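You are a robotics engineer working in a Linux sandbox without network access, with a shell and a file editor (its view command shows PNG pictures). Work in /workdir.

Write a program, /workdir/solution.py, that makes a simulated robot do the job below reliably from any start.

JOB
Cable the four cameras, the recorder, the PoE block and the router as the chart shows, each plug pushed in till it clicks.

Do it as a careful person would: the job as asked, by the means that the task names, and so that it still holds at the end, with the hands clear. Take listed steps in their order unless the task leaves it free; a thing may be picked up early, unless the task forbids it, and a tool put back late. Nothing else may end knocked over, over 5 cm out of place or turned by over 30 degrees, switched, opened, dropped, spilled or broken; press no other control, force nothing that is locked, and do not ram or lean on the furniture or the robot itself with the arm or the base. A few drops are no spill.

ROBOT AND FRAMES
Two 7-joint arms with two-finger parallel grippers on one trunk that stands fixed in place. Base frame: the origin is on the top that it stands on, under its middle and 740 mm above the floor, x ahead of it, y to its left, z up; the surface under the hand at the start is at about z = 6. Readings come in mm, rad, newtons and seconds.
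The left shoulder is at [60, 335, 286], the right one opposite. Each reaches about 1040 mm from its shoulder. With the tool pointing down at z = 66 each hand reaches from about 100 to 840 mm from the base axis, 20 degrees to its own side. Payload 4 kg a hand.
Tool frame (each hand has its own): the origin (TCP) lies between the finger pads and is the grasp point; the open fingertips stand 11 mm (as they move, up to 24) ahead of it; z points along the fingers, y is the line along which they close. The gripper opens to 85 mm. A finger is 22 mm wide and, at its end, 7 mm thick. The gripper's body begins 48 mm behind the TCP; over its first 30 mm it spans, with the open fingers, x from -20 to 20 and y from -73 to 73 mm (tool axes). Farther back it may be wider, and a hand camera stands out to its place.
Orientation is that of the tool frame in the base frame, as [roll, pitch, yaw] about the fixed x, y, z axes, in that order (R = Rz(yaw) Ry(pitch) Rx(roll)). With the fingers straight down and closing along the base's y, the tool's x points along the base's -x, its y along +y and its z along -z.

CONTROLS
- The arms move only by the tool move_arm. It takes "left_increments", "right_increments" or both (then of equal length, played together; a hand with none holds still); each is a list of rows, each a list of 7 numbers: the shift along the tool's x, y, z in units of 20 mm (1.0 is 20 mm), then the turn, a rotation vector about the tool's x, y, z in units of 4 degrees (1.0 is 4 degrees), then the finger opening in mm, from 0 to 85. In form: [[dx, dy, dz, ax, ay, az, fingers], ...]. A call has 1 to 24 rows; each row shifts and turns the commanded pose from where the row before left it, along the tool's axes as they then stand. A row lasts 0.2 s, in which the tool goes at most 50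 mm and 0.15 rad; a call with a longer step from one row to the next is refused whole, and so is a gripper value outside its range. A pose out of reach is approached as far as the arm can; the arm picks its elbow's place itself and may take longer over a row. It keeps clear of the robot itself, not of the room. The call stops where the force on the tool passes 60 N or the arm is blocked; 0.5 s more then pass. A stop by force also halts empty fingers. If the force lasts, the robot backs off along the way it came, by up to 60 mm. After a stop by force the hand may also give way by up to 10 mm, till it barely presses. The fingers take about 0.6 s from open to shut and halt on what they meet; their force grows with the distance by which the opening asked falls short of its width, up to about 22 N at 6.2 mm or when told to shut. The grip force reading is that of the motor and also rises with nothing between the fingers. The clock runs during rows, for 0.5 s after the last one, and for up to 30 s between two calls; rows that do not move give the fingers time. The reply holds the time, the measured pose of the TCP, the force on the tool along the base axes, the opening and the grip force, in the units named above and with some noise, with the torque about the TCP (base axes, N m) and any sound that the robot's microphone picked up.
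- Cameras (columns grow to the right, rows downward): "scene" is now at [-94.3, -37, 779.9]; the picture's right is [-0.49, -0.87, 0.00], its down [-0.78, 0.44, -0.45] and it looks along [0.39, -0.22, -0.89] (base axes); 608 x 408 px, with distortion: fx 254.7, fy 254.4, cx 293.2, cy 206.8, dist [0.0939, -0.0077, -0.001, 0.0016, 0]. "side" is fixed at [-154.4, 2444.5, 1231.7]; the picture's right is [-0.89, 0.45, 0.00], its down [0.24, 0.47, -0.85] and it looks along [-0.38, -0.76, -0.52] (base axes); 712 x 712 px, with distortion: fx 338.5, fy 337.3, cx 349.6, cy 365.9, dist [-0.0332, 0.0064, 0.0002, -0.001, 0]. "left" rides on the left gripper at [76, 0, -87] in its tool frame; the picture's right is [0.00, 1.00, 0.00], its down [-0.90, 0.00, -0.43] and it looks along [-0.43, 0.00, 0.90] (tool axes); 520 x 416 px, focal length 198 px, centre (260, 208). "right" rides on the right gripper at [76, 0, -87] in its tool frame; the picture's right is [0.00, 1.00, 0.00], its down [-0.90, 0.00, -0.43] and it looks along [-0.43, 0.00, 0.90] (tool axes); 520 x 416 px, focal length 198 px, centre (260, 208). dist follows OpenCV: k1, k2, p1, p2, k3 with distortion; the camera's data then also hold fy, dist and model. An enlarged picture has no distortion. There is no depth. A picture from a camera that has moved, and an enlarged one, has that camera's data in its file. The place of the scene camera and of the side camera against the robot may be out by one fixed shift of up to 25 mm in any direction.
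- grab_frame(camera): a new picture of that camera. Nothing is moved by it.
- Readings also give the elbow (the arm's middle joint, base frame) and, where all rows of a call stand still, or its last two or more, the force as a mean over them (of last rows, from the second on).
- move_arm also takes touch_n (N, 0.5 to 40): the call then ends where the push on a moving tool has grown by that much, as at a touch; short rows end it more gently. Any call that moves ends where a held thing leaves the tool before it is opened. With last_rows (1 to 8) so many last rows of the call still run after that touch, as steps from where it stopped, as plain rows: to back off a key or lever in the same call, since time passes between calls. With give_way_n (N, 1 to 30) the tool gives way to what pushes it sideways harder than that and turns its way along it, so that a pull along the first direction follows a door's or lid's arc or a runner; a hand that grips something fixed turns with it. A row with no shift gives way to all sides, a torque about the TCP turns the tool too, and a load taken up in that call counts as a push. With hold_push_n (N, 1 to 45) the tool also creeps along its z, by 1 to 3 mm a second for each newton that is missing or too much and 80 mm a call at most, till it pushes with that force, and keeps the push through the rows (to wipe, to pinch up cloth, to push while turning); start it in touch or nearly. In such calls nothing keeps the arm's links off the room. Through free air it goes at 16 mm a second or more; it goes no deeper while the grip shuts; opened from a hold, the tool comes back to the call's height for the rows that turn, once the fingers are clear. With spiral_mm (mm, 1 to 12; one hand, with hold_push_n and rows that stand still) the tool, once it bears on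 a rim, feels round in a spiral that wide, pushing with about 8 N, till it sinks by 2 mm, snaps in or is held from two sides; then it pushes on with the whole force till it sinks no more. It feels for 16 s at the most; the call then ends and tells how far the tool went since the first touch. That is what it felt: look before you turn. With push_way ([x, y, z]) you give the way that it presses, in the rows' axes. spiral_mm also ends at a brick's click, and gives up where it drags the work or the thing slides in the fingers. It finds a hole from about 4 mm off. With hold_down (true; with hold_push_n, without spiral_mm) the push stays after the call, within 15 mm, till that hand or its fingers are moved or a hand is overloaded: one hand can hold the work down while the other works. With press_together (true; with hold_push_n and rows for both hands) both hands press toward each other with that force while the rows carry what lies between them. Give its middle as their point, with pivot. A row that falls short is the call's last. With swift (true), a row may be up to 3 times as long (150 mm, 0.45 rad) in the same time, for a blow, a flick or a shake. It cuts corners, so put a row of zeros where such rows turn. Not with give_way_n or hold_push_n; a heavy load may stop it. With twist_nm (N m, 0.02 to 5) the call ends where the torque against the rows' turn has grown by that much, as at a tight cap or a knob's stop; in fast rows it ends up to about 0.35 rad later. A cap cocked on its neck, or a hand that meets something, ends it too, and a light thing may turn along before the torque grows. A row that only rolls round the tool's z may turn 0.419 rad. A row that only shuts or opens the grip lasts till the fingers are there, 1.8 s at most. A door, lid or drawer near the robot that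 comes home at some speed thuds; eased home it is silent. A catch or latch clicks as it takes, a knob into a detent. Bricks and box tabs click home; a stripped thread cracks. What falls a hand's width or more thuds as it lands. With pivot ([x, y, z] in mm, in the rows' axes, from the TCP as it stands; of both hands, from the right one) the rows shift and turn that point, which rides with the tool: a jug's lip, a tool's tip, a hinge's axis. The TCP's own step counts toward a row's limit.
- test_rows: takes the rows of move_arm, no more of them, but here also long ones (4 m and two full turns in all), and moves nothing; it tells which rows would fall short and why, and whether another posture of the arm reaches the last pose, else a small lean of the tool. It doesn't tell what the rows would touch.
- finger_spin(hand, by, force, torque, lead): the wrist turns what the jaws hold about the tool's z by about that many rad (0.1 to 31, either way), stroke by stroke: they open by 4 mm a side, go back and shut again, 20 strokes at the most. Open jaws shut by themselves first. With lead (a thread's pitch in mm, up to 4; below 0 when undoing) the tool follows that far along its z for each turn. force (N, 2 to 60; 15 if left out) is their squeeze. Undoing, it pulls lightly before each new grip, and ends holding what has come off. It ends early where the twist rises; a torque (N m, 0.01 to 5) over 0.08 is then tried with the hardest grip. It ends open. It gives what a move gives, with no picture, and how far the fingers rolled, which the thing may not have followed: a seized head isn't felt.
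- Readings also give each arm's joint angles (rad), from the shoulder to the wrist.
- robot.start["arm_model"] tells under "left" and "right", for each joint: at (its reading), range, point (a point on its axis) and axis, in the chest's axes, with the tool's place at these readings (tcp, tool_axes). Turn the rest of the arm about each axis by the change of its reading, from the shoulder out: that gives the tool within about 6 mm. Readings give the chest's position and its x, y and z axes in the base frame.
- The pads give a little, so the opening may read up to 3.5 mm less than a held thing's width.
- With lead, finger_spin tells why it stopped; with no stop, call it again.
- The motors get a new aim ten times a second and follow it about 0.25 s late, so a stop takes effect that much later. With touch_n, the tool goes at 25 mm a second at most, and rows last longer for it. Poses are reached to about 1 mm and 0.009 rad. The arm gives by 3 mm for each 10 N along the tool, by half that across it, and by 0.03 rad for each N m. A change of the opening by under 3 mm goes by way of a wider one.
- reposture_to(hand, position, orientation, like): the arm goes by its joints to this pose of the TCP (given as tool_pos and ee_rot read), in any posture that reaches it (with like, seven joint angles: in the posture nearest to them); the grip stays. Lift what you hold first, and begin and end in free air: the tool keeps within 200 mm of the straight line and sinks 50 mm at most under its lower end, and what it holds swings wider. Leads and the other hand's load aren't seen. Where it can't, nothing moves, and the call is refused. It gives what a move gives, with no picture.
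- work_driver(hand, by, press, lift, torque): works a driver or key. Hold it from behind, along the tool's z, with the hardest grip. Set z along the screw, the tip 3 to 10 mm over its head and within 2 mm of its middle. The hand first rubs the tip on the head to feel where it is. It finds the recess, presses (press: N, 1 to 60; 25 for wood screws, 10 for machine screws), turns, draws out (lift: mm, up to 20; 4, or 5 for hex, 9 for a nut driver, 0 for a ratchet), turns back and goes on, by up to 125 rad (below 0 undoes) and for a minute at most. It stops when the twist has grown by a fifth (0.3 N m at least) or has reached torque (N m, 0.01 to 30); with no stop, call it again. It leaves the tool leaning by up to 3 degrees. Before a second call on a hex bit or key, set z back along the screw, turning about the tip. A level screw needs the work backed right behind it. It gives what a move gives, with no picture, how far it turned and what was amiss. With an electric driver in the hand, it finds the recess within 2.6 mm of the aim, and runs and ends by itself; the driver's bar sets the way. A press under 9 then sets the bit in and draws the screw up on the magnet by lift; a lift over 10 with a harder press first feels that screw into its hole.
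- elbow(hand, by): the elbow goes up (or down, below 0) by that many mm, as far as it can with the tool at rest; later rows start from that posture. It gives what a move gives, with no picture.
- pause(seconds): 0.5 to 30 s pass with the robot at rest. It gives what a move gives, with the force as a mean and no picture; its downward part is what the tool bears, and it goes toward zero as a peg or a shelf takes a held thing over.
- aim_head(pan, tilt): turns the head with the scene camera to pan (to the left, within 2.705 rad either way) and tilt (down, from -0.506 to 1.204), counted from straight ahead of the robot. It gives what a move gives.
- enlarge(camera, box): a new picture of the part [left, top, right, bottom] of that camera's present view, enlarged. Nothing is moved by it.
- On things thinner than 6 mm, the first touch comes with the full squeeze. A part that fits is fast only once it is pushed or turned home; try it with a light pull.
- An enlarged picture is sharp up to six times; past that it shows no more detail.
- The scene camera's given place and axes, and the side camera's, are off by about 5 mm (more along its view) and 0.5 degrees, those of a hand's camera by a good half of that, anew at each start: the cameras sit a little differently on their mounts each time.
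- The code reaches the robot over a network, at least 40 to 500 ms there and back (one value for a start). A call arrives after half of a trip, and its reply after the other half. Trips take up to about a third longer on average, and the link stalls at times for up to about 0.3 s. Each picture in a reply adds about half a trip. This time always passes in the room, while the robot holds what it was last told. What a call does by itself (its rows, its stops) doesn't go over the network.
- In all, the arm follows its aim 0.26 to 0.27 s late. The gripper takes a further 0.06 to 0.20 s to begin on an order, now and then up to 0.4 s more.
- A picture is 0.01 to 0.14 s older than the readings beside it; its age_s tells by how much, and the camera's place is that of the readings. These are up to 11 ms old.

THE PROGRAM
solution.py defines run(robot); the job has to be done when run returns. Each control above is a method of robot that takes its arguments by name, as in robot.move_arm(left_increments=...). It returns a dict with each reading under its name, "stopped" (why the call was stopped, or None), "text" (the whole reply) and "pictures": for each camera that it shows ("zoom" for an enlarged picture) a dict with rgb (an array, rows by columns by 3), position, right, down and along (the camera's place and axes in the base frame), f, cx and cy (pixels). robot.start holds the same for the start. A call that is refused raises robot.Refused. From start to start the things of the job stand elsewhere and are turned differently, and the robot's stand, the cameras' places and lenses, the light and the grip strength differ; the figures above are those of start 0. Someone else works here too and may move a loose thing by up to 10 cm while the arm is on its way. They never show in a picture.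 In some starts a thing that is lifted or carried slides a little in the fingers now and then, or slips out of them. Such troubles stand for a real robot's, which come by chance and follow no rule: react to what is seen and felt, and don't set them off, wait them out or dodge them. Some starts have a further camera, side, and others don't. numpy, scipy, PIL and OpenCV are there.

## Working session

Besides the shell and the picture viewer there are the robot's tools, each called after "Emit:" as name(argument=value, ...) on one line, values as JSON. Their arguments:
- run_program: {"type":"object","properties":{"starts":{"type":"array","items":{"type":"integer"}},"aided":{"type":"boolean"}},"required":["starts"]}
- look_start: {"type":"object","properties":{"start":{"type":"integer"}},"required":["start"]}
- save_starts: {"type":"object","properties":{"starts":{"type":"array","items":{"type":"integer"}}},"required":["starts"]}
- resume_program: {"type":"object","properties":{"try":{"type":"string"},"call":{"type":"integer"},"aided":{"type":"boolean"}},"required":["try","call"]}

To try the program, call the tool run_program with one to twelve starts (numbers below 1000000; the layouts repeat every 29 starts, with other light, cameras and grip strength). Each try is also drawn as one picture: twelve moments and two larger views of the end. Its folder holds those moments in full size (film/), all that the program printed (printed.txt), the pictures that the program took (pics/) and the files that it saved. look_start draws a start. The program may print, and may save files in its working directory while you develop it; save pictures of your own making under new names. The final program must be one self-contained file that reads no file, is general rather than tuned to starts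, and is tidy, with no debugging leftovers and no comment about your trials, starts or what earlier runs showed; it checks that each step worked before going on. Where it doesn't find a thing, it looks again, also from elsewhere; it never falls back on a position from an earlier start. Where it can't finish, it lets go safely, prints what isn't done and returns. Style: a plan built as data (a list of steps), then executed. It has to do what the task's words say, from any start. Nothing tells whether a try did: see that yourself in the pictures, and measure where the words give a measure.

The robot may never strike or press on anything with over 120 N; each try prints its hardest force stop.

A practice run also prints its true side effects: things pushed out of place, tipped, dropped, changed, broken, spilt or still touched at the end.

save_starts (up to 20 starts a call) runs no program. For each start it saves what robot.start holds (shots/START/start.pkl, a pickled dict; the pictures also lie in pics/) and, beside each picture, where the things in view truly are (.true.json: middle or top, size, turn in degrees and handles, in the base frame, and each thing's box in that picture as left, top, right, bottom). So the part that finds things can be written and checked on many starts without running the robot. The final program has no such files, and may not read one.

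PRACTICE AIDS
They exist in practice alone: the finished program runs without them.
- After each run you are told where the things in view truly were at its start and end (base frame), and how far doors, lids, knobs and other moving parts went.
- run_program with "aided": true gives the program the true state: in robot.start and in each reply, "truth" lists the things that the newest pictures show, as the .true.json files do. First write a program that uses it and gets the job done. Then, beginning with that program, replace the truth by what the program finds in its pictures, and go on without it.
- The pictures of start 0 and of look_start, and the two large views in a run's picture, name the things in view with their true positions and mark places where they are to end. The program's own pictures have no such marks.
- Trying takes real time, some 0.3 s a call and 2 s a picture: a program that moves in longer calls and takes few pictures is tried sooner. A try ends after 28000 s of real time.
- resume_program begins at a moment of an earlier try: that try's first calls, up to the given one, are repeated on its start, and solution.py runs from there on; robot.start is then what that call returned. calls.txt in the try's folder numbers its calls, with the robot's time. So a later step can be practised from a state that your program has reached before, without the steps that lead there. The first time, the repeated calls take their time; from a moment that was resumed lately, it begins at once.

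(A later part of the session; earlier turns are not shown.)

View /workdir/v/a.png

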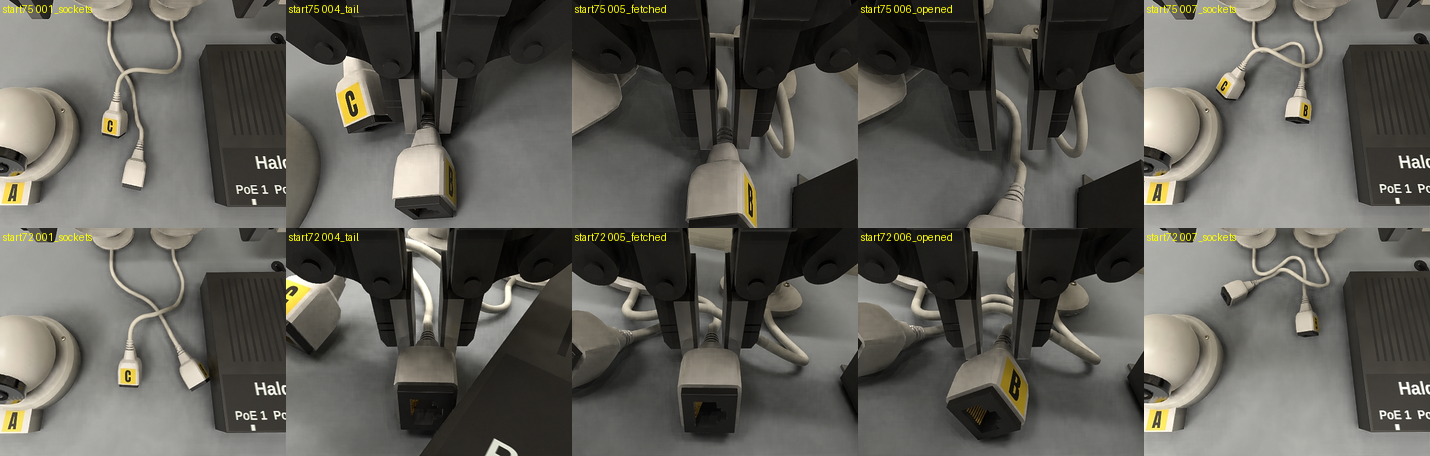

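```bash
cd /workdir && wc src/*.py && cat dev/b.sh && head -c 26000 src/g_job.py
```

```text
   260   1427  11732 src/a_base.py
   124    815   6831 src/b_pattern.py
    98    723   5513 src/c_plugs.py
    94    680   5219 src/c_sockets.py
   102    704   5086 src/c_things.py
   342   2112  19151 src/d_arm.py
   110    736   6413 src/e_scene.py
   248   1722  12830 src/f_holds.py
   913   5676  48934 src/g_job.py
    11     38    423 src/y_dev.py
   113    525   4803 src/z_exp.py
    16     57    602 src/z_res.py
    23     49   1208 src/z_survey.py
    30    124   1173 src/z_tip.py
  2484  15388 129918 total
#!/bin/bash
cd /workdir; dev/build.sh src/e_scene.py src/f_holds.py src/g_job.py "$@" && python3 dev/lint.py


# ---------------------------------------------------------------- the robot at its bench

# The chart: each lead's colour and its two ports, the left one first.
CHART = {'white': ('camera A', 'recorder PoE 1'),
         'orange': ('camera C', 'recorder PoE 3'),
         'red': ('camera B', 'recorder PoE 2'),
         'black': ('recorder LAN', 'router 1'),
         'pink': ('PoE block 1', 'camera D'),
         'purple': ('router 2', 'PoE block uplink')}

SURVEY_X = -130                             # how far before the row the leads lie as a rule
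TILES = [(SURVEY_X, y) for y in (-430, -160, 110)]   # three views along the row show the whole bench
LOOSE = 17.5                                # an opening at which a held socket can swivel in the fingers
STANDBY = Pose.at((-150, -30, 75), dip=20)  # where a plug waits while its socket is being taken hold of


def socket_place(name, y):
    """Where a socket lies at that y along the row, as far forward as its cable reaches."""
    return np.array([FEET - np.sqrt(CABLE ** 2 - (y - SOCKETS[name]) ** 2), y, SOCKET_AXIS])


def place_of(port):
    return socket_place(port, (87 + SOCKETS[port]) / 2) if port in SOCKETS else np.array(PORTS[port], float)


class Cell:
    """The robot, what it last reported, and which ports have their plugs."""

    def __init__(self, robot):
        self.robot, self.reply, self.row, self.clicks, self.seated = robot, robot.start, None, 0, set()
        LOG[:] = [self]  #dev
        self.left, self.right = Arm(self, 'left'), Arm(self, 'right')
        self.left.other, self.right.other = self.right, self.left
        self.sockets = {name: Socket(self, name) for name in SOCKETS}

    def call(self, control, **arguments):
        if self.reply['time'] > CAP: note('CAP'); raise SystemExit  #dev
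        try:
            reply = getattr(self.robot, control)(**arguments)
        except self.robot.Refused as refusal:
            note('   refused', str(refusal)[:200])  #dev
            raise Trouble(f'the robot refused {control}') from refusal
        self.n = getattr(self, "n", 0) + 1  #dev
        if control != 'enlarge': pickle.dump((self.n, control, arguments, {k: v for k, v in reply.items() if k not in ('pictures', 'truth', 'text', 'arm_model')}), open('trace.pkl', 'ab'))  #dev
        if control != 'enlarge':
            self.reply = reply
        if reply.get('heard') not in (None, 'snap'): note('   HEARD', reply.get('heard'))  #dev
        self.clicks += 'snap' in str(reply.get('heard'))
        return reply

    def port(self, name):
        return self.row * Pose(place_of(name))

    def arms_for(self, y):
        """Both arms, the one that suits that y better first."""
        return sorted((self.left, self.right), key=lambda arm: arm.side * (100 - y) + 100 * arm.parked)

    def learn(self):
        """Finds the row of devices, and learns how each hand's camera sits."""
        arms = self.left, self.right
        for heading in (0, 25, -25):
            if all(arm.row is None for arm in arms):
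                self.row = find_row([arm.look(arm.pose([0, 0, 200]), 2000) for arm in arms])
            note('row', self.row)  #dev
            try:
                for arm in arms:
                    if arm.row is None:
                        arm.other.park()
                        arm.learn_camera()
                return
            except Trouble as trouble:
                note('TROUBLE', trouble)  #dev
                for arm in arms:
                    arm.travel(arm.pose.at_height(350), hand_at((450, 200 * arm.side - 50, 350), heading))
        raise Trouble('the recorder was not found')

    def survey(self, spot):
        """Looks down on the bench about that spot before the row."""
        middle = self.row([*np.clip(spot, (-220, -480), (SURVEY_X, 200)), 0])
        arm = self.arms_for(middle[1])[0]
        arm.other.park()
        arm.travel(arm.pose.at_height(max(arm.pose.p[2], 150)), hand_at(middle + (45, 0, 290)), opening=85)
        view = arm.look(middle, 500)
        keep(view, 'survey')  #dev
        return Scene(view, self.row, middle[:2] - (190, 250), middle[:2] + (190, 250), 1.0)

    def free(self, arm):
        """Puts down what a hand holds, a plug well before the ports, and lifts the hand clear."""
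        with suppress(Trouble):
            if arm.load is not None:
                ahead = self.row.inverse()(arm.pose(arm.load.p))[0] + 60
                if arm.reading('opening') < 17 and ahead > 1:
                    arm.nudge(arm.pose.moved(x=-ahead), force=6)
                put_down(arm, 5.5)
        with suppress(Trouble):
            if arm.load is not None or arm.pose.p[2] < 70:
                arm.grip(min(85, max(arm.opening, arm.reading('opening') + 9)))
                arm.load = None
            if arm.pose.p[2] < 140:
                rise(arm)

    def attempt(self, action, *arguments):
        """Tells whether the action worked; if it didn't, the hands let go safely."""
        try:
            action(*arguments)
            return True
        except Trouble as trouble:
            note('TROUBLE', trouble)  #dev
        except Exception: import traceback; note('TROUBLE CRASH', traceback.format_exc()[-600:])  #dev
        self.free(self.right)
        self.free(self.left)
        for arm in (self.left, self.right, self.left):
            if gap_between(self.left.body(), self.right.body()) < 30:
                with suppress(Trouble):
                    arm.park()
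        return False


# ---------------------------------------------------------------- the two kinds of port

def plug_in(cell, arm, colour, name):
    """Pushes the held plug into a device's port."""
    def sight():
        port = arm.row * Pose(PORTS[name])
        arm.move(tip_to(arm, Port(port), -10))
        seen, score = OPENING.fit([see_held(arm, colour, 0.25)], port, (0, 2.5, 2.5, 0, 0, 0), (1.0, 0.6))
        note('opening', port.inverse() * seen, score)  #dev
        return Port((seen if score > 0.4 else port).moved(z=-0.9))   # a plug goes in along the opening's floor

    push_in(arm, sight, 4)
    cell.seated.add(name)
    let_go(arm)


class Socket:
    """A bullet camera's loose socket, which the left hand handles."""

    def __init__(self, cell, name):
        self.cell, self.name, self.holder = cell, name, cell.left
        self.caught = False   # whether a cable is known to hold it back

    def find(self):
        """A view of the socket, its pose, and the other socket's if that shows."""
        arm, row, views, other = self.holder, self.cell.row, [], None
        for x, y, heading in ((95, 90, 0), (80, 150, -25), (80, 30, 25)):
            arm.travel(arm.pose.at_height(max(arm.pose.p[2], 190)), hand_at(row([x, y, 190]), heading), opening=85)
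            views.append(arm.look(row([80, 90, 20]), 300))
            keep(views[-1], 'sockets')  #dev
            sockets = find_sockets(views[-1], row, 0.65 if heading else 0.35)   # from aside, a fallen socket shows its label too
            other = next((pose for name, pose in sockets.items() if name != self.name), other)
            if self.name in sockets:
                return views[-1], sockets[self.name], other
        fallen = other and find_fallen_socket(views, row, other)
        if fallen is None:
            raise Trouble(f'the socket of {self.name} was not found')
        return views[0], fallen, other

    def place(self, y):
        return self.cell.row * Pose(socket_place(self.name, y))

    def route(self, socket, lean):
        """The hand's way to the socket, and with that to where it is held."""
        hand, place = socket * socket_hold(lean), self.place(87)
        return [hand.ahead(z=-140), hand.ahead(z=-50), hand, hand.moved(z=30), place.moved(z=30) * socket_hold(lean),
                place * socket_hold(lean), place * socket_hold(HOLDER_LEAN + 6)]

    def line_of(self, other):
        """Points along the other socket, and along its plug if it has that."""
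        return other(grid((-45 if self.cell.seated & SOCKETS.keys() else 0, 45), (0, 1)))

    def has_room(self, poses, margin, other=None):
        """Whether the hand keeps that far from the devices in those poses, and its knuckles off the other socket."""
        balls = np.vstack([hand_balls(pose) for pose in poses])
        if other and (cdist(balls[:-2, :3], self.line_of(other)[:-15]).min(1) - balls[:-2, 3]).min() < 10:
            return False
        return (room_at(self.cell.row.inverse()(balls[:, :3])) - balls[:, 3]).min() > margin

    def lean_for(self, socket):
        """A lean at which the hand has room to take the socket, or None."""
        to_row = self.cell.row.inverse()
        if room_at(to_row(socket([(x, y, 15) for x in (3, 25) for y in (-27, 27)]))).min() < 1:
            return None
        leans = (20, 28, 10, 38) if to_row(socket.p)[0] > 125 else (10, 0, 20, -20, 40)
        return next((lean for lean in leans if self.holder.can(self.route(socket, lean))), None)

    def rolled(self, tail, hold, rolls, other):
        """The tail's pose at the first of those rolls for which the hand has room, or None."""
        poses = (tail * Pose.at((0, 0, 0), roll=roll) for roll in rolls)
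        return next((pose for pose in poses if self.has_room([pose * hold], 1, other)), None)

    def fetch(self, view, socket, other):
        """Takes the socket by its round tail to the open bench; the hand rolls meanwhile to right one that has fallen."""
        arm, side = self.holder, round(socket.angles[2] / 90)
        tail = (find_body(view, self.cell.row, socket(BODY), 0, 11) or socket.level()).ahead(TAIL).at_height(10.5)
        places = [self.place(y) * Pose.at((14, 0, 0), heading).ahead(TAIL, 0, 4)
                  for y in range(51, 124, 6) for heading in {0, 15 * side, 30 * side}]
        places = [place for place in places if other is None or cdist(place(grid((-40, 0), (0, 1))), self.line_of(other)).min() > 30]
        moves = []
        for lean in (0, 20, 35):
            hold = tips_at((0, 0, -4), lean, 6)
            start = self.rolled(tail, hold, side * np.arange(25, -26, -5) if side else (0, -10, 10, -20, 20), other)
            for place in places if start else ():
                goal = self.rolled(place, hold, side * np.arange(-45, 1, 5) if side else (start.angles[2], 0), other)
                if goal:
                    worth = side * (start.angles[2] - goal.angles[2]) - abs(self.cell.row.inverse()(goal.p)[1] - 87) / 5 - lean / 5
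                    moves.append((worth, start, goal, hold))
        for _, start, goal, hold in sorted(moves, key=lambda move: -move[0]):
            route = [pose * hold for pose in (start.moved(z=130), start.ahead(z=40), start, start.moved(z=8), goal.moved(z=8), goal)]
            if arm.can(route):
                break
        else:
            raise Trouble(f'the hand has no room at the cable of {self.name}')
        note('FETCH', self.cell.row.inverse() * start, self.cell.row.inverse() * goal, lean_of(hold.inverse()))  #dev
        arm.travel(*route[:2], then=route[2:], opening=18)
        take(arm, start, Grip(hold, 6, 3, [Entry(0, 18), Entry(0, 12)]), spare=4)
        keep(arm.look(start.p, 130), 'tail')  #dev
        self.draw_to(start.moved(z=8), (7,))
        self.draw_to(goal.moved(z=8), (7,))
        arm.nudge(goal * arm.load.inverse(), force=2.5, mm=2.5)
        keep(arm.look(goal.p, 130), 'fetched')  #dev
        arm.grip(13)
        arm.load = None
        keep(arm.look(goal.p, 130), 'opened')  #dev
        arm.nudge(arm.aim.ahead(z=-40), force=8)

    def make_room(self):
        """Finds the socket, and fetches it till the hand can take it; gives what find does, and the hand's lean."""
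        for moves_left in (3, 2, 1, 0):
            view, socket, other = self.find()
            lean = self.lean_for(socket) if abs(socket.angles[2]) < 80 else None
            if lean is not None:
                return view, socket, other, lean
            if moves_left:
                self.fetch(view, socket, other)
        raise Trouble(f'the hand cannot get at the socket of {self.name}')

    def grip(self, socket, other, lean, rolled):
        """A grip from above or, where the other socket lies close by, by sliding in between the two."""
        def crowding(x, opening):
            if other is None:
                return 0
            body = np.abs(socket.inverse()(other(grid((0, 30), (-10, 11)))) - (14 + x) * X)
            return ((body[:, 0] < 13) & (body[:, 1] < opening / 2 + 11)).sum() / 8

        hold, wide = socket_hold(lean), 35 if rolled else 28
        entries = [Entry(crowding(0, wide), wide)]
        for x, opening in ((26, 22), (38, 14), (-27, 14)):
            way = [hold.moved(x), hold.moved(x / 2)]
            if self.has_room([socket * way[0].moved(z=z) for z in (0, 32)], 3 if rolled else -3):
                entries.append(Entry(2 + (x < 0) + crowding(x, opening), opening, way))
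        return Grip(hold, 21, 3, sorted(entries, key=lambda entry: entry.cost)[:3])

    def approach(self, view, socket, lean):
        """Brings the hand over the socket; gives its pose after a closer look."""
        arm, route = self.holder, self.route(socket.level(), lean)
        arm.travel(route[0], then=route[1:], opening=34)
        if not arm.nudge(route[1], force=5):
            raise Trouble(f'the way to the socket of {self.name} is blocked')
        if abs(socket.angles[2]) > 80:
            return socket
        views = [view, arm.look(socket(LABEL), 90)]
        keep(views[1], 'socket')  #dev
        socket, score = fit_socket(views, socket, (6, 4, 8, 25, 15, 12), 320)
        note('socket near', self.cell.row.inverse() * socket, score, 'lean', lean)  #dev
        if score < 0.4:
            raise Trouble(f'the socket of {self.name} is no longer where it was seen')
        return socket

    def as_gripped(self, socket, lean):
        """The socket's pose once the fingers have squared it up; the hand rolls with it as far as there is room."""
        roll, middle = socket.angles[2], socket(BODY)
        resting = 10 * np.abs(turn(X, roll * (abs(roll) > 12))[2]).sum()
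        middle[2] = middle[2] if middle[2] > resting + 2 else resting
        tilts = np.arange(min(abs(roll) - 6, 40), 5, -4) if 12 < abs(roll) < 80 else []
        *rolled, level = (Pose.at(middle, socket.heading, 0, tilt * np.sign(roll)).ahead(*-BODY) for tilt in (*tilts, 0))
        for pose in rolled:
            way = [pose * socket_hold(lean).moved(z=z) for z in (32, 16, 0)]
            if self.has_room(way, 4) and self.holder.can_now(way):
                return pose
        return level

    def take(self):
        """Takes the socket just off the bench; gives the other socket's pose if that shows."""
        view, socket, other, lean = self.make_room()
        arm, socket = self.holder, self.approach(view, socket, lean)
        rolled, socket = abs(socket.angles[2]) > 12, self.as_gripped(socket, lean)
        note('gripped as', rolled, self.cell.row.inverse() * socket)  #dev
        take(arm, socket, self.grip(socket, other, lean, rolled), shut=0 if rolled or self.caught else LOOSE, spare=4.5 * rolled)
        arm.load = Pose(arm.load.p * (1, 0, 1), socket_hold(lean).R.T)
        carry(arm, [socket.moved(z=32)])
        return other

    def draw_to(self, goal, forces):
        """Draws the held socket to the goal, giving its cable slack where that catches; tells whether it got there."""
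        for force in forces:
            if self.holder.nudge(goal * self.holder.load.inverse(), force=force):
                return True
            self.holder.nudge(self.holder.pose.moved(x=20), force=10)
        return False

    def check_caught(self):
        """A socket that lies right behind the other one has that one's cable in its opening."""
        self.holder.other.park()
        _, socket, other = self.find()
        self.caught = other is not None and np.linalg.norm(other(45 * X) - socket.p) < 25

    def pull_free(self):
        """Works the held socket off a cable that is caught in its opening."""
        y = 87 + 0.65 * (SOCKETS[self.name] - 87)
        self.draw_to(self.cell.row * Pose.at((82, y, 88), dip=20), (17, 17, 17))
        keep(self.holder.look(self.holder.pose.p, 200), 'raised')  #dev
        self.caught = not self.draw_to(self.place(y).at_height(35), (17, 17, 17, 20, 20, 24, 24, 28))
        note('PULLED', not self.caught)  #dev
        keep(self.holder.look(self.holder.pose.p, 200), 'parted')  #dev

    def set_down(self, scene, colour, other):
        """Lays the held socket flat on the bench, clear of the other one and of the leads."""
        def crowding(y):
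            place = self.place(y)
            cost = scene.covered(place, (-45, 30), (-17, 18), but=colour) / 10 + abs(y - place_of(self.name)[1]) / 10
            if other is not None:
                taken = other(grid((-45 if self.cell.seated & SOCKETS.keys() else 0, 50), (0, 1)))
                cost += 2 * max(0, 34 - cdist(place(grid((-20, 30), (0, 1))), taken).min())
            return cost + max(0, abs(y - 87) - 18) / 3

        arm, choices, flat = self.holder, list(range(57, 118, 6)), SOCKET_AXIS + 3
        while choices:
            y = min(choices, key=crowding)
            choices = [later for later in choices if abs(later - y) > 15]
            if not self.draw_to(self.place(y).moved(z=30), (7, 7, 7)):
                self.caught = True
                raise Trouble(f'the cable of {self.name} is caught')
            height = put_down(arm, SOCKET_AXIS)
            note('landed', self.cell.row.inverse() * arm.pose * arm.load, arm.reading('contact_force'))  #dev
            if height < flat:
                arm.nudge(arm.aim.moved(y=np.clip(y, 69, 105) - y), force=6, mm=5)
                arm.move(arm.aim.moved(x=5 * (arm.reading('contact_force')[0] > 2.2)), mm=5)
                return
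            flat = max(flat, height + 1 if height < SOCKET_AXIS + 8 else 0)   # it may be tilted in the fingers
            arm.nudge(arm.aim.moved(z=25), force=8)
        raise Trouble(f'the socket of {self.name} found no flat place')

    def hold(self, scene, colour):
        """Holds the socket on the bench, facing forward, with the hand leaning out of the plug's way."""
        arm, other = self.holder, self.take()
        if self.caught:
            self.pull_free()
        self.set_down(scene, colour, other)
        if arm.reading('opening') > 23.5:
            raise Trouble(f'the socket of {self.name} was gripped by its edges')
        if arm.opening != LOOSE:
            arm.move(arm.aim.moved(x=4), mm=5)
            arm.grip(LOOSE)
        socket = arm.aim * arm.load
        self.lean_over(socket)
        self.flatten((socket.at_height(SOCKET_AXIS) * socket_hold(HOLDER_LEAN)).p[2] - 3.7)
        note('pressed', socket.inverse() * arm.pose * socket_hold(HOLDER_LEAN).inverse(), arm.reading('contact_force'))  #dev
        arm.load = arm.pose.inverse() * socket.at_height(SOCKET_AXIS)
        arm.grip(0)
        self.see()

    def lean_over(self, socket):
        """Swivels the hand about the socket, which lies loosely in its fingers."""
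        for raised in (0, 1, 2):
            leans = np.linspace(lean_of(self.holder.aim.inverse() * socket), HOLDER_LEAN, 7)[1:]
            if self.holder.nudge(*(socket.moved(z=raised) * socket_hold(lean) for lean in leans), force=12, mm=12):
                return
        raise Trouble(f'the hand could not lean over the socket of {self.name}')

    def flatten(self, height):
        """Presses the socket, which has tipped with the hand, flat on the bench; the hand sinks to that height meanwhile."""
        for _ in range(11):
            self.holder.move(self.holder.aim.moved(z=-1.5), mm=1, rest=3)
            note('   press', self.holder.pose.p[2], self.holder.reading('contact_force'))  #dev
            force = self.holder.reading('contact_force')[2]
            if force > (8 if self.holder.pose.p[2] < height else 19):
                break
        self.holder.move(self.holder.aim.moved(z=max(1.5, (force - 5) / 3)), mm=1, rest=3)

    def see(self):
        """Measures how the socket lies in the holder's fingers; gives the view."""
        holder = self.holder
        expected = (holder.pose * holder.load).level().at_height(SOCKET_AXIS)
        view = holder.look(expected([-5, 0, 5]), 85)
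        keep(view, 'holder', load=(holder.load.p, holder.load.R))  #dev
        socket, score = SOCKET.fit([view], expected, (9, 2, 0, 0, 0, 4), (1.5, 0.7))
        socket, share = SOCKET.refine([view], socket, socket, (3, 3, 0.01, 0.01, 0.01, 2))
        front = (socket.inverse() * holder.pose)([11, 0, fingertips(21)])[0]
        note('socket held', expected.inverse() * socket, score, share, 'front', front)  #dev
        if score < 0.4 or front < -2.5 or not 18.5 < holder.reading('opening') < 23.5:
            raise Trouble(f'the socket of {self.name} does not sit well in the fingers')
        holder.load = holder.pose.inverse() * socket
        return view

    def sight(self, arm, colour):
        """The socket's port by the plug hand's readings: the holder sees how far it is, the plug hand how high."""
        holder = self.holder
        arm.move(tip_to(arm, Port(holder.pose * holder.load), -9))
        behind, above = see_held(arm, colour, 0.25), self.see()
        plug, latch = arm.pose * arm.load, with_latch(Pattern(), 1.0)
        seen, score = latch.fit([above], plug, (6, 4, 0, 0, 0, 0), (1.2, 0.6))
        seen, share = latch.refine([above], seen, seen, (3, 3, 0.01, 0.01, 0.01, 0.5))
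        note('plug from holder', plug.inverse() * seen, score, share)  #dev
        port = (holder.pose * holder.load).moved(*(plug(TIP * X) - seen(TIP * X)) * (score > 0.3))
        seen, score = NOTCH.fit([behind], port.moved(z=2), (0, 2, 5, 0, 0, 0), (0.8, 0.5))
        note('notch', port.inverse() * seen, score)  #dev
        return Port(seen if score > 0.58 else port.moved(z=0.5), holder)

    def join(self, arm, colour, scene):
        """Pushes the plug that the arm holds into the socket, and lays the two where the other socket has room."""
        for tries_left in (4, 3, 2, 1, 0):
            try:
                self.hold(scene, colour)
                socket = self.holder.pose * self.holder.load
                carry(arm, [socket.ahead(-TIP - 45, 0, 30), socket.ahead(-TIP - 10)])
                push_in(arm, lambda: self.sight(arm, colour), 2)
                break
            except Trouble as trouble:
                note('TROUBLE', trouble)  #dev
                if not tries_left or arm.load is None:
                    raise
            plug = arm.aim * arm.load
            if plug.p[2] < 60:
                carry(arm, [plug.ahead(-25), plug.ahead(-50).at_height(45), self.cell.row * STANDBY])
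            self.cell.free(self.holder)
            see_held(arm, colour)
        self.cell.seated.add(self.name)
        let_go(self.holder)
        rise(self.holder)
        for name in SOCKETS.keys() - self.cell.seated:
            self.make_way(arm, socket, self.cell.sockets[name])
        self.holder.park()
        let_go(arm)

    def make_way(self, arm, socket, other):
        """Takes the socket aside by its plug, so that the other one has room in the middle."""
        y, aside = self.cell.row.inverse()(socket.p)[1], 52
        with suppress(Trouble):
            other_x, other_y, _ = self.cell.row.inverse()(other.find()[1](BODY))
            if other_y < y if other_x < 90 else y > 90:
                aside = 125
        arm.nudge(arm.aim.moved(z=12), arm.aim.moved(x=4, y=aside - y, z=12), force=7)
        put_down(arm, SOCKET_AXIS)


# ---------------------------------------------------------------- a lead on its way

HANG = 320   # a lead that is held this high by one plug hangs clear of the bench
PORT_LEANS, RELAY_LEANS = (0, -10, 12), (0, -12, 15, -25, 28, -38)
PLUG_LINE = np.outer([-30, -18, -5, 8], X)

Trip = namedtuple('Trip', 'arm lean lookout way')
Pick = namedtuple('Pick', 'cost plug port kind trip')   # with no trip to its port, the plug is only laid elsewhere


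def side_of(colour, port):
    """On which side of the plug for that port the other one lies: 1 for its left."""
    return -1 if port == CHART[colour][0] else 1


def rest_of(colour, port):
    """Where, in the row's frame, the other plug comes to rest while only that port has its plug."""
    side = side_of(colour, port)
    return Pose.at(place_of(port) + (-52, 123 * side, 0), 20 * side).at_height(5)


def loop_of(colour):
    """Roughly where a lead lies once both its plugs are in."""
    left, right = (place_of(port)[1] for port in CHART[colour])
    around = np.linspace(0, np.pi, 60)
    depth = np.sqrt(180 ** 2 - (0.6 * (left - right)) ** 2)
    return np.column_stack([-depth * np.sqrt(np.abs(np.sin(around))), right + (left - right) * np.cos(around / 2) ** 2])


def within(point, colours):
    """Whether a point in the row's frame lies within the loop of one of those leads."""
    return any(cv2.pointPolygonTest(loop_of(colour).astype(np.float32), point[:2].tolist(), False) > 0 for colour in colours)


def laid(goal, aside):
    """A plug's way down to the goal from that far aside, on which its hanging lead falls into a U on that side."""
    return [goal.level().ahead(40, aside).at_height(250), goal]


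def landing(goal, aside):
    """The points that the other plug passes over meanwhile."""
    side = np.sign(aside)
    first, last = (-43, aside + 72 * side, 0), (-22, side * max(113, abs(aside) + 79), 0)
    return goal.level()(np.linspace(first, last, 4)[:, None] + PLUG_LINE @ turn(Z, 20 * side).T).reshape(-1, 3)


def toppled(goal, side):
    """The way down for a lead that is held by its cable: that hangs on its edge, and is led over to lie on that side."""
    return [goal.ahead(y=120 * side).at_height(230), goal.ahead(y=57 * side).at_height(110), goal]


def swung(start, goal, swing):
    """A plug's way low over the bench, turning by swing, and down to the 
```

```bash
cd /workdir && tail -c +26001 src/g_job.py
```

```text
goal."""
    return [Pose.at(start.p + (goal.p - start.p) * u, start.heading + swing * u, goal.angles[1] * u).at_height(70)
            for u in np.linspace(0, 1, 2 + int(abs(swing) / 60))] + [goal]


def lookouts(plug, lean):
    """The hand's poses for a look down on a plug, the better one first."""
    return [hand_at(plug.level()([55, 0, 0]), plug.heading, min(lean, 0)).at_height(128), poised(plug, lean).at_height(128)]


def poised(plug, lean):
    """The hand's pose before it comes down on a plug, from which it sees that from behind."""
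    return (plug.level() * plug_hold(lean)).moved(z=45)


def come_over(arm, route):
    """Brings a hand down to the beginning of a route."""
    arm.other.park()
    arm.travel(arm.pose.at_height(max(arm.pose.p[2], 110)), route[0].at_height(110), route[0], then=route[1:])


class Lead:
    def __init__(self, cell, colour):
        self.cell, self.colour, self.ports = cell, colour, CHART[colour]
        self.home = np.array([SURVEY_X, np.mean([place_of(port)[1] for port in self.ports])])
        self.last_seen = self.home   # the middle of the view that shows its loose plugs best
        self.tried = []

    @property
    def open_ports(self):
        return [port for port in self.ports if port not in self.cell.seated]

    @property
    def anchor(self):
        """The port that one end is in already, if any."""
        return next((self.cell.port(port) for port in self.ports if port in self.cell.seated), None)

    def other_port(self, port):
        return self.ports[port == self.ports[0]]

    def is_due(self, port):
        """A loose socket gets its plug last, for it couldn't hold the lead in place."""
        return port not in SOCKETS or self.anchor is not None

    # ------------------------------------------------------------ finding it

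    def is_anchored_at(self, point):
        ports = [self.cell.port(port) for port in self.ports if port in self.cell.seated - SOCKETS.keys()]
        return any((np.abs(port.inverse()(point)[:2]) < (45, 9)).all() for port in ports)

    def loose_plugs(self, scene):
        """(score, pose) for the plugs that still lack their ports."""
        return [(score, plug) for score, plug in scene.plugs(self.colour)
                if score > 0.5 or not self.is_anchored_at(plug(BOOT * X))][:len(self.open_ports)]

    def note_place(self, points):
        self.last_seen = np.minimum(self.cell.row.inverse()(points).mean(0)[:2] - (50, 0), (SURVEY_X, FAR))

    def look_for(self):
        """The scene about the lead's ports, the scene that shows the lead best, and its loose plugs in that."""
        def is_near(a, b, mm):
            return np.linalg.norm((a - b) * (1.5, 1)) < mm

        tiles = sorted(np.array(TILES), key=lambda spot: abs(spot[1] - self.last_seen[1]))
        spots, visited, sights = [self.home, self.last_seen, *tiles], [], []
        while spots and len(sights) < 6:
            spot = spots.pop(0)
            if any(is_near(spot, other, 90) for other in visited):
                continue
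            scene = self.cell.survey(spot)
            plugs, points = self.loose_plugs(scene), scene.plan.points[scene.lead(self.colour)]
            note('plugs', self.colour, [(round(float(score), 2), self.cell.row.inverse() * plug) for score, plug in plugs])  #dev
            plain = [plug.p for score, plug in plugs if score > PLAIN]
            visited.append(spot)
            shown = len(points) > 600 or any(score > 0.53 for score, _ in plugs)
            sights.append(((shown, len(plain), len(points)), scene, plugs))
            if shown:
                self.note_place(plain or points + 50 * X)
                if plain and is_near(self.last_seen, spot, 160 if len(plain) == len(self.open_ports) else 90):
                    break
                spots = [self.last_seen, *([] if plain else spots)]
        return sights[0][1], *max(sights, key=lambda sight: sight[0])[1:]

    def port_for(self, scene, plug, others):
        """The port for a plug, by the leg of the lead's U that it ends, and whether that is plain to see."""
        if self.anchor is not None:
            return self.open_ports[0], True
        offset = (plug.inverse()(others[0].p)[1] - others[0].inverse()(plug.p)[1]) / 4 if others else scene.offset(self.colour, plug)
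        return self.ports[int(offset > 0)], abs(offset) > 15

    # ------------------------------------------------------------ choosing what to do

    def swing(self, plug, port):
        """How far the plug is to turn on its way, so that the lead ends without a loop."""
        heading = wrapped(plug.heading - self.cell.row.heading)
        if self.anchor is None:
            return -heading
        bent = 90 if plug.p[1] > self.anchor.p[1] else 270
        return (0 if port == self.ports[0] else 360) - (bent + wrapped(heading - bent))

    def trip(self, plug, way, arms, leans):
        """How the plug can be picked up and taken along the way, or None."""
        hands = sorted(itertools.product(arms, leans), key=lambda hand: 20 * arms.index(hand[0]) + abs(hand[1]))
        for rank, (arm, lean) in itertools.product((0, 1), hands):
            lookout = lookouts(plug, lean)[rank]
            if arm.can([lookout, poised(plug, lean), *(pose * plug_hold(lean) for pose in (lying(plug), *way))]):
                return Trip(arm, lean, lookout, way)
        return None

    def lifted(self, plug, way_down):
        """A plug's way when its whole lead goes along; that is first drawn forward from under any lead that is in its ports."""
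        spot, way = self.cell.row.inverse()(plug.p), []
        spans = [[place_of(port)[1] for port in ports] for ports in CHART.values() if self.cell.seated & set(ports)]
        if -230 < spot[0] < -30 and any(right - 30 < spot[1] < left + 30 for left, right in spans):
            plug = plug.level().moved(x=-25 - spot[0]).at_height(100)
            way = [plug]
        turned = Pose(plug.p, way_down[0].R).moved(x=min(0, way_down[0].p[0] - plug.p[0]))
        return [*way, *(pose.level().at_height(HANG) for pose in (plug, turned, way_down[0])), *way_down]

    def best_landing(self, home, port):
        """How much room the other plug has when the lead is laid before that port, and from how far aside to lay it."""
        room, goal = home.room(but=self.colour), self.cell.port(port).ahead(-TIP - 20)
        return max((min(28, home.plan.value(room, landing(goal, aside)).min()) - abs(abs(aside) - 45) / 10, aside)
                   for aside in side_of(self.colour, port) * np.array([15, 30, 45, 60]))

    def trip_to(self, plug, port, aside):
        """How the plug can be taken from the bench to a stop before its port, and then into that; or None."""
        inside = self.cell.port(port).ahead(SEATED - TIP)
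        stop = self.cell.row * STANDBY if port in SOCKETS else inside.ahead(-SEATED - 10)
        if self.anchor is None:
            way = [*self.lifted(plug, laid(stop.ahead(-10).at_height(45), aside)), stop, inside]
        else:
            way = [*swung(plug, stop, self.swing(plug, port)), inside]
        if port in SOCKETS:
            return self.trip(plug, way, [self.cell.right], [JOIN_LEAN])
        return self.trip(plug, way, self.cell.arms_for((plug.p[1] + inside.p[1]) / 2), PORT_LEANS)

    def is_trapped(self, plug):
        """Whether a plug lies within the loop of a lead that is in its ports."""
        return within(self.cell.row.inverse()(plug.p), [colour for colour, ports in CHART.items() if self.cell.seated >= set(ports)])

    def picks(self, home, scene, plugs):
        """The ways to get hold of the lead, each with a cost."""
        trapped = any(self.is_trapped(plug) for _, plug in plugs)
        for score, plug in plugs:
            port, sure = self.port_for(scene, plug, [other for plain, other in plugs if other is not plug and plain > PLAIN])
            room, aside = self.best_landing(home, port)
            trip = self.trip_to(plug, port, aside) if sure and self.is_due(port) else None
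            cost = 3 * (score < PLAIN) + min(9, boot_grip(scene, plug, self.colour, trip.lean if trip else 0).entries[0].cost)
            if trip is None:
                cost += 6
            elif self.anchor is None:
                cost += abs(trip.lean) / 20 + min(4, (28 - room) / 5) + 4 * (trapped and not self.is_trapped(plug))
            yield Pick(cost, plug, port, 'boot', trip)
            yield Pick(11 + 3 * (score < PLAIN), plug, port, 'cable', None)
            yield Pick(15, plug, port, 'tow', None)
        for end in scene.cable_ends(self.colour):
            if self.anchor is None or np.linalg.norm(end.p - self.anchor.p) > 50:
                yield Pick(16, end, self.port_for(scene, end, [])[0], 'end', None)

    def choose(self, picks):
        """The cheapest pick, shunning what was tried in vain."""
        def cost(pick):
            return pick.cost + 4 * sum(np.linalg.norm(pick.plug.p - old.plug.p) < 15 and pick.kind == old.kind for old in self.tried)

        pick = min(picks, key=cost, default=None)
        if pick is None:
            raise Trouble(f'the {self.colour} lead was not found')
        note('pick', cost(pick), pick.port, self.cell.row.inverse() * pick.plug, pick.kind, pick.trip and (pick.trip.arm.name, pick.trip.lean))  #dev
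        self.tried.append(pick)
        return pick

    # ------------------------------------------------------------ doing it

    def look_down(self, plug, trip):
        """The scene close around a plug."""
        arm = trip.arm
        arm.other.park()
        arm.travel(arm.pose.at_height(max(arm.pose.p[2], 150)), trip.lookout.at_height(150), trip.lookout, opening=28,
                   then=[poised(plug, trip.lean), *(pose * plug_hold(trip.lean) for pose in (lying(plug), *trip.way))])
        middle = plug([-20, 0, 0])
        view = arm.look(middle, 210)
        keep(view, 'above_' + self.colour, guess=(plug.p, plug.R))  #dev
        return Scene(view, self.cell.row, middle[:2] - 85, middle[:2] + 85, 0.5)

    def inspect(self, scene, plug, trip):
        """Looks at a plug from behind as well; gives its pose, and whether its latch is up."""
        near = [pose for _, pose in scene.plugs(self.colour) if np.linalg.norm(pose.p - plug.p) < 25
                and abs(wrapped(pose.heading - plug.heading)) < 30]
        if not near:
            raise Trouble(f'the {self.colour} plug is no longer where it was seen')
        trip.arm.move(poised(near[0], trip.lean), rest=1)
        views = [scene.view, trip.arm.look(near[0].p, 90)]
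        keep(views[1], 'behind_' + self.colour, guess=(near[0].p, near[0].R))  #dev
        pattern = plug_pattern(self.colour, 1.2)
        plug, score = pattern.fit(views, near[0].moved(z=3), (5, 4, 6, 15, 15, 8), (1.5, 0.7))
        plug, share = pattern.refine(views, plug, plug, (5, 5, 5, 10, 10, 10))
        latch = with_latch(Pattern(), 1.2).scores(views, plug, np.zeros((1, 6)), 0.7)[0]
        note('inspect', self.colour, self.cell.row.inverse() * plug, score, share, latch)  #dev
        return (plug, True) if latch > 0.27 else (near[0], False)

    def advance(self):
        """Takes a loose plug into its port, or else lays it so that this can be done."""
        note('ADVANCE', self.colour, self.open_ports, 'call', getattr(self.cell, 'n', 0))  #dev
        home, wide, plugs = self.look_for()
        _, plug, port, kind, direct = self.choose(self.picks(home, wide, plugs))
        trip = direct or self.trip(plug, [], self.cell.arms_for(plug.p[1]), RELAY_LEANS)
        if trip is None or kind == 'tow':
            return self.tow(wide, plug, port)
        scene, upside_down = self.look_down(plug, trip), kind == 'end'
        if kind == 'boot':
            plug, latch_up = self.inspect(scene, plug, trip)
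            if not latch_up:
                kind, upside_down = 'cable', not scene.is_crossed(plug, self.colour, 0)
        if kind == 'boot' and direct:
            self.connect(trip, scene, plug, port, home)
        else:
            port = self.other_port(port) if upside_down and self.anchor is None else port
            grip_on = boot_grip if kind == 'boot' else cable_grip
            self.relay(wide, scene, plug, port, (grip_on(scene, plug, self.colour, lean) for lean in RELAY_LEANS))

    def connect(self, trip, scene, plug, port, home):
        """Picks a plug up and pushes it into its port."""
        arm = trip.arm
        pick_up(arm, scene, plug, self.colour, boot_grip(scene, plug, self.colour, trip.lean))
        see_held(arm, self.colour)
        if port in SOCKETS and lean_of(arm.load) < JOIN_LEAN - 6:
            raise Trouble(f'the {self.colour} plug has turned in the fingers')
        carry(arm, trip.way[:-1], then=trip.way[-1:])
        self.last_seen = self.home
        if port in SOCKETS:
            self.cell.sockets[port].join(arm, self.colour, home)
        else:
            plug_in(self.cell, arm, self.colour, port)
        note('SEATED', self.colour, port)  #dev

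    def relay(self, wide, scene, plug, port, grips):
        """Lays a plug at a clear place, as the one for that port."""
        start = lying(plug)
        hands = ((arm, grip) for grip in grips if grip for arm in self.cell.arms_for(start.p[1]))
        hands = list(itertools.islice(((arm, grip) for arm, grip in hands if arm.can([start * grip.hold])), 4))
        for spot, (arm, grip) in itertools.product(self.clear_spots(wide, plug, port), hands):
            over = spot.moved(z=20)
            if self.anchor is not None:
                way = swung(start, over, wrapped(spot.heading - start.heading))
            else:
                side = side_of(self.colour, port)
                way = self.lifted(start, laid(over, 35 * side) if grip.width > 10 else toppled(over, side))
            route = [pose * grip.hold for pose in (start.moved(z=45), start, *way, spot)]
            if arm.can(route):
                break
        else:
            return self.tow(wide, plug, port)
        note('RELAY', arm.name, grip.width, lean_of(grip.hold.inverse()), 'to', self.cell.row.inverse() * spot, port)  #dev
        come_over(arm, route)
        pick_up(arm, scene, plug, self.colour, grip)
        self.note_place([spot.p])
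        carry(arm, way, then=[spot])
        put_down(arm, 5.5)
        let_go(arm)

    def tow(self, scene, plug, port):
        """Draws the lead by its cable, so that a plug which cannot be got at comes out onto the open bench."""
        def awkwardness(place):
            return abs(np.linalg.norm(place.p - plug.p) - 70) / 25 + scene.covered(place, (-14, 15), (-22, 23), but=self.colour) / 10

        def is_near_plug(place):
            return 45 < np.linalg.norm(place.p - plug.p) < (np.linalg.norm(place.p - self.anchor.p) if self.anchor else FAR)

        places = sorted(filter(is_near_plug, scene.cable_places(self.colour)), key=awkwardness)
        goal = self.cell.row * rest_of(self.colour, self.other_port(port)) if self.anchor else self.cell.port(port).ahead(-70)
        way = (goal.ahead(-45).p - plug.p) * (1, 0.4, 0)
        way *= np.clip(np.linalg.norm(way), 50, 120) / np.linalg.norm(way)
        for arm, lean, place, heading in itertools.product(self.cell.arms_for(plug.p[1]), (0, -28, 28, -42, 42), places, (0, 180)):
            start, grip = Pose.at(place.p, place.heading + heading), Grip(tips_at((0, 0, LOW - 5), lean, 5), 5, 4, [Entry(0, 24)])
            drawn = [start.moved(z=15), start.moved(*way).moved(z=15)]
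            route = [pose * grip.hold for pose in (start.moved(z=45), start, *drawn)]
            arm.other.park()
            if arm.can(route):
                break
        else:
            raise Trouble(f'no hand reaches the {self.colour} lead')
        note('TOW', arm.name, lean, self.cell.row.inverse() * start, way)  #dev
        come_over(arm, route)
        take(arm, start, grip)
        self.note_place([plug.p + way])
        carry(arm, drawn)
        put_down(arm, 5.5)
        let_go(arm)

    def clear_spots(self, scene, plug, port):
        """Poses at which the plug would lie free, the best for its way to the port first."""
        room, goal = scene.room(but=self.colour), self.cell.port(port).ahead(-75)
        if self.anchor is not None:
            rest = self.cell.row * rest_of(self.colour, self.other_port(port))
            spots = [rest.ahead(x, y) for x in (0, -30, -60) for y in (0, -20, 20)]
            return sorted(spots, key=lambda spot: -min(28, scene.plan.value(room, spot(PLUG_LINE)).min()))
        points = scene.plan.points[::12, ::12].reshape(-1, 3)
        points = points[np.abs(self.cell.row.inverse()(points)[:, 0] + 105) < 60]
        lines = np.vstack([PLUG_LINE, PLUG_LINE + (-22, 114 * side_of(self.colour, port), 0)])
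        spots, chosen = [], []
        for part in (1, 0.7, 0.4):
            facing = Pose.at((0, 0, 0), plug.heading + np.clip(self.swing(plug, port) * part, -130, 130))
            clear = scene.plan.value(room, points[:, None] + facing(lines)).min(1)
            worth = np.minimum(clear, 28) - np.linalg.norm(points - goal.p, axis=1) / 12 + 4 * part
            spots += [(value, facing.moved(*point)) for value, point in zip(worth, points)]
        for _, spot in sorted(spots, key=lambda entry: -entry[0]):
            if len(chosen) < 24 and all(np.linalg.norm(spot.p - other.p) + abs(wrapped(spot.heading - other.heading)) > 45
                                        for other in chosen):
                chosen.append(spot)
        return chosen


# ---------------------------------------------------------------- the plan

Step = namedtuple('Step', 'action arguments')

# Pairs of leads of which the first is better plugged in before the second, and how much that counts.
RATHER_FIRST = {('orange', 'red'): 100, ('orange', 'white'): 4, ('white', 'red'): 6, ('black', 'pink'): 3}

# A loose lead in the row's frame: its left and right boot (None if hidden), its points, and how much of others lies on it.
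Lie = namedtuple('Lie', 'boots points under')


def hindrance(lies, colour, earlier):
    """How hard a lead is to deal with when the earlier ones are plugged in and the rest still lie loose."""
    def crowding(point, things, reach):
        return 1 if point is None else np.clip((reach - cdist([point], np.vstack([[(FAR, FAR)], *things])).min()) / 16, 0, 1)

    later = set(CHART) - earlier - {colour}
    cost = sum(RATHER_FIRST.get((colour, other), 0) for other in earlier)
    if colour not in lies:
        return cost + len(later)
    loops, loose = [loop_of(other) for other in earlier], [lies[other].points for other in later if other in lies]
    boots = [max(9 * crowding(boot, loops, 35), 5 * crowding(boot, loose, 26)) for boot in lies[colour].boots]
    cost += sum(max(within(boot, [other]), crowding(boot, [loop_of(other)], 22))
                for boot in lies[colour].boots if boot is not None for other in earlier) ** 2
    rests = [rest_of(colour, port)(-10 * X)[:2] for port in CHART[colour]]
    rests = [6 * crowding(rest, loops, 34) + 3 * crowding(rest, loose, 26) for rest in rests]
    cost += min(sum(lies[colour].under[other] for other in later) / 8, 5)
    if CHART[colour][0] not in SOCKETS:
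        return cost + min(np.add(boots, rests))
    before_sockets = any(((points[:, 0] > -55) & (np.abs(points[:, 1] - 86) < 35)).any() for points in loose)
    return cost + min(boots[0] + 4, boots[1]) + rests[1] + 4 * before_sockets


class Job:
    def __init__(self, robot):
        self.cell = Cell(robot)
        self.leads = {colour: Lead(self.cell, colour) for colour in CHART}

    def see_leads(self):
        """How each lead lies, from the view that shows it best."""
        lies, ranks, to_row = {}, {}, self.cell.row.inverse()
        for spot in TILES:
            scene = self.cell.survey(spot)
            for colour, lead in self.leads.items():
                plugs = [plug for score, plug in scene.plugs(colour)[:2] if score > PLAIN]
                boots = {lead.port_for(scene, plug, [other for other in plugs if other is not plug])[0]: to_row(plug(BOOT * X))[:2]
                         for plug in plugs}
                rank = len(boots), -sum(abs(y - spot[1]) for _, y in boots.values())
                if rank > ranks.get(colour, (0, 0)):
                    ranks[colour] = rank
                    lead.note_place([plug.p for plug in plugs])
                    lies[colour] = Lie([boots.get(port) for port in lead.ports],
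                                       to_row(scene.plan.points[scene.lead(colour)])[::7, :2], scene.lying_on(colour))
        return lies

    def make_plan(self):
        """The steps: the leads in the order that hinders least, a look over the work, and what is left."""
        lies = self.see_leads()
        self.cell.attempt(self.cell.sockets['camera C'].check_caught)
        costs = {(colour, earlier): hindrance(lies, colour, earlier) for colour in CHART for count in range(len(CHART))
                 for earlier in map(frozenset, itertools.combinations(set(CHART) - {colour}, count))}
        order = min(itertools.permutations(CHART),
                    key=lambda order: sum(costs[colour, frozenset(order[:i])] for i, colour in enumerate(order)))
        note('PLAN', [(colour, round(float(costs[colour, frozenset(order[:i])]), 1)) for i, colour in enumerate(order)])  #dev
        connecting = [Step(self.connect, (colour,)) for colour in order]
        checking = [Step(self.cell.attempt, (self.check, spot)) for spot in TILES]
        return [*connecting * 3, *checking, *connecting * 3]

    def connect(self, colour):
        """Works on a lead till it is in, or has failed twice."""
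        lead, failures = self.leads[colour], 0
        for _ in range(5):
            if lead.open_ports and failures < 2:
                failures += not self.cell.attempt(lead.advance)

    def check(self, spot):
        """Takes back each port about that spot which is empty while a plug of its lead lies loose."""
        scene = self.cell.survey(spot)
        for colour, ports in CHART.items():
            empty = {port for port in ports if port in PORTS and scene.is_empty(self.cell.port(port), colour)}
            if empty & self.cell.seated: note('EMPTY', colour, empty)  #dev
            if empty & self.cell.seated and any(score > 0.5 for score, _ in scene.plugs(colour)):
                self.cell.seated -= empty


CAP = 2100  #dev
def run(robot):
    job = Job(robot)
    try:
        job.cell.learn()
        for step in job.make_plan():
            step.action(*step.arguments)
    except Trouble as trouble:
        print(trouble)
    for arm in (job.cell.left, job.cell.right):
        job.cell.free(arm)
        with suppress(Trouble):
            arm.park()
    missing = [f'{colour} to {port}' for colour, lead in job.leads.items() for port in lead.open_ports]
    note('END', missing)  #dev
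    print('not done: ' + ', '.join(missing) if missing else 'all plugs are in')
```

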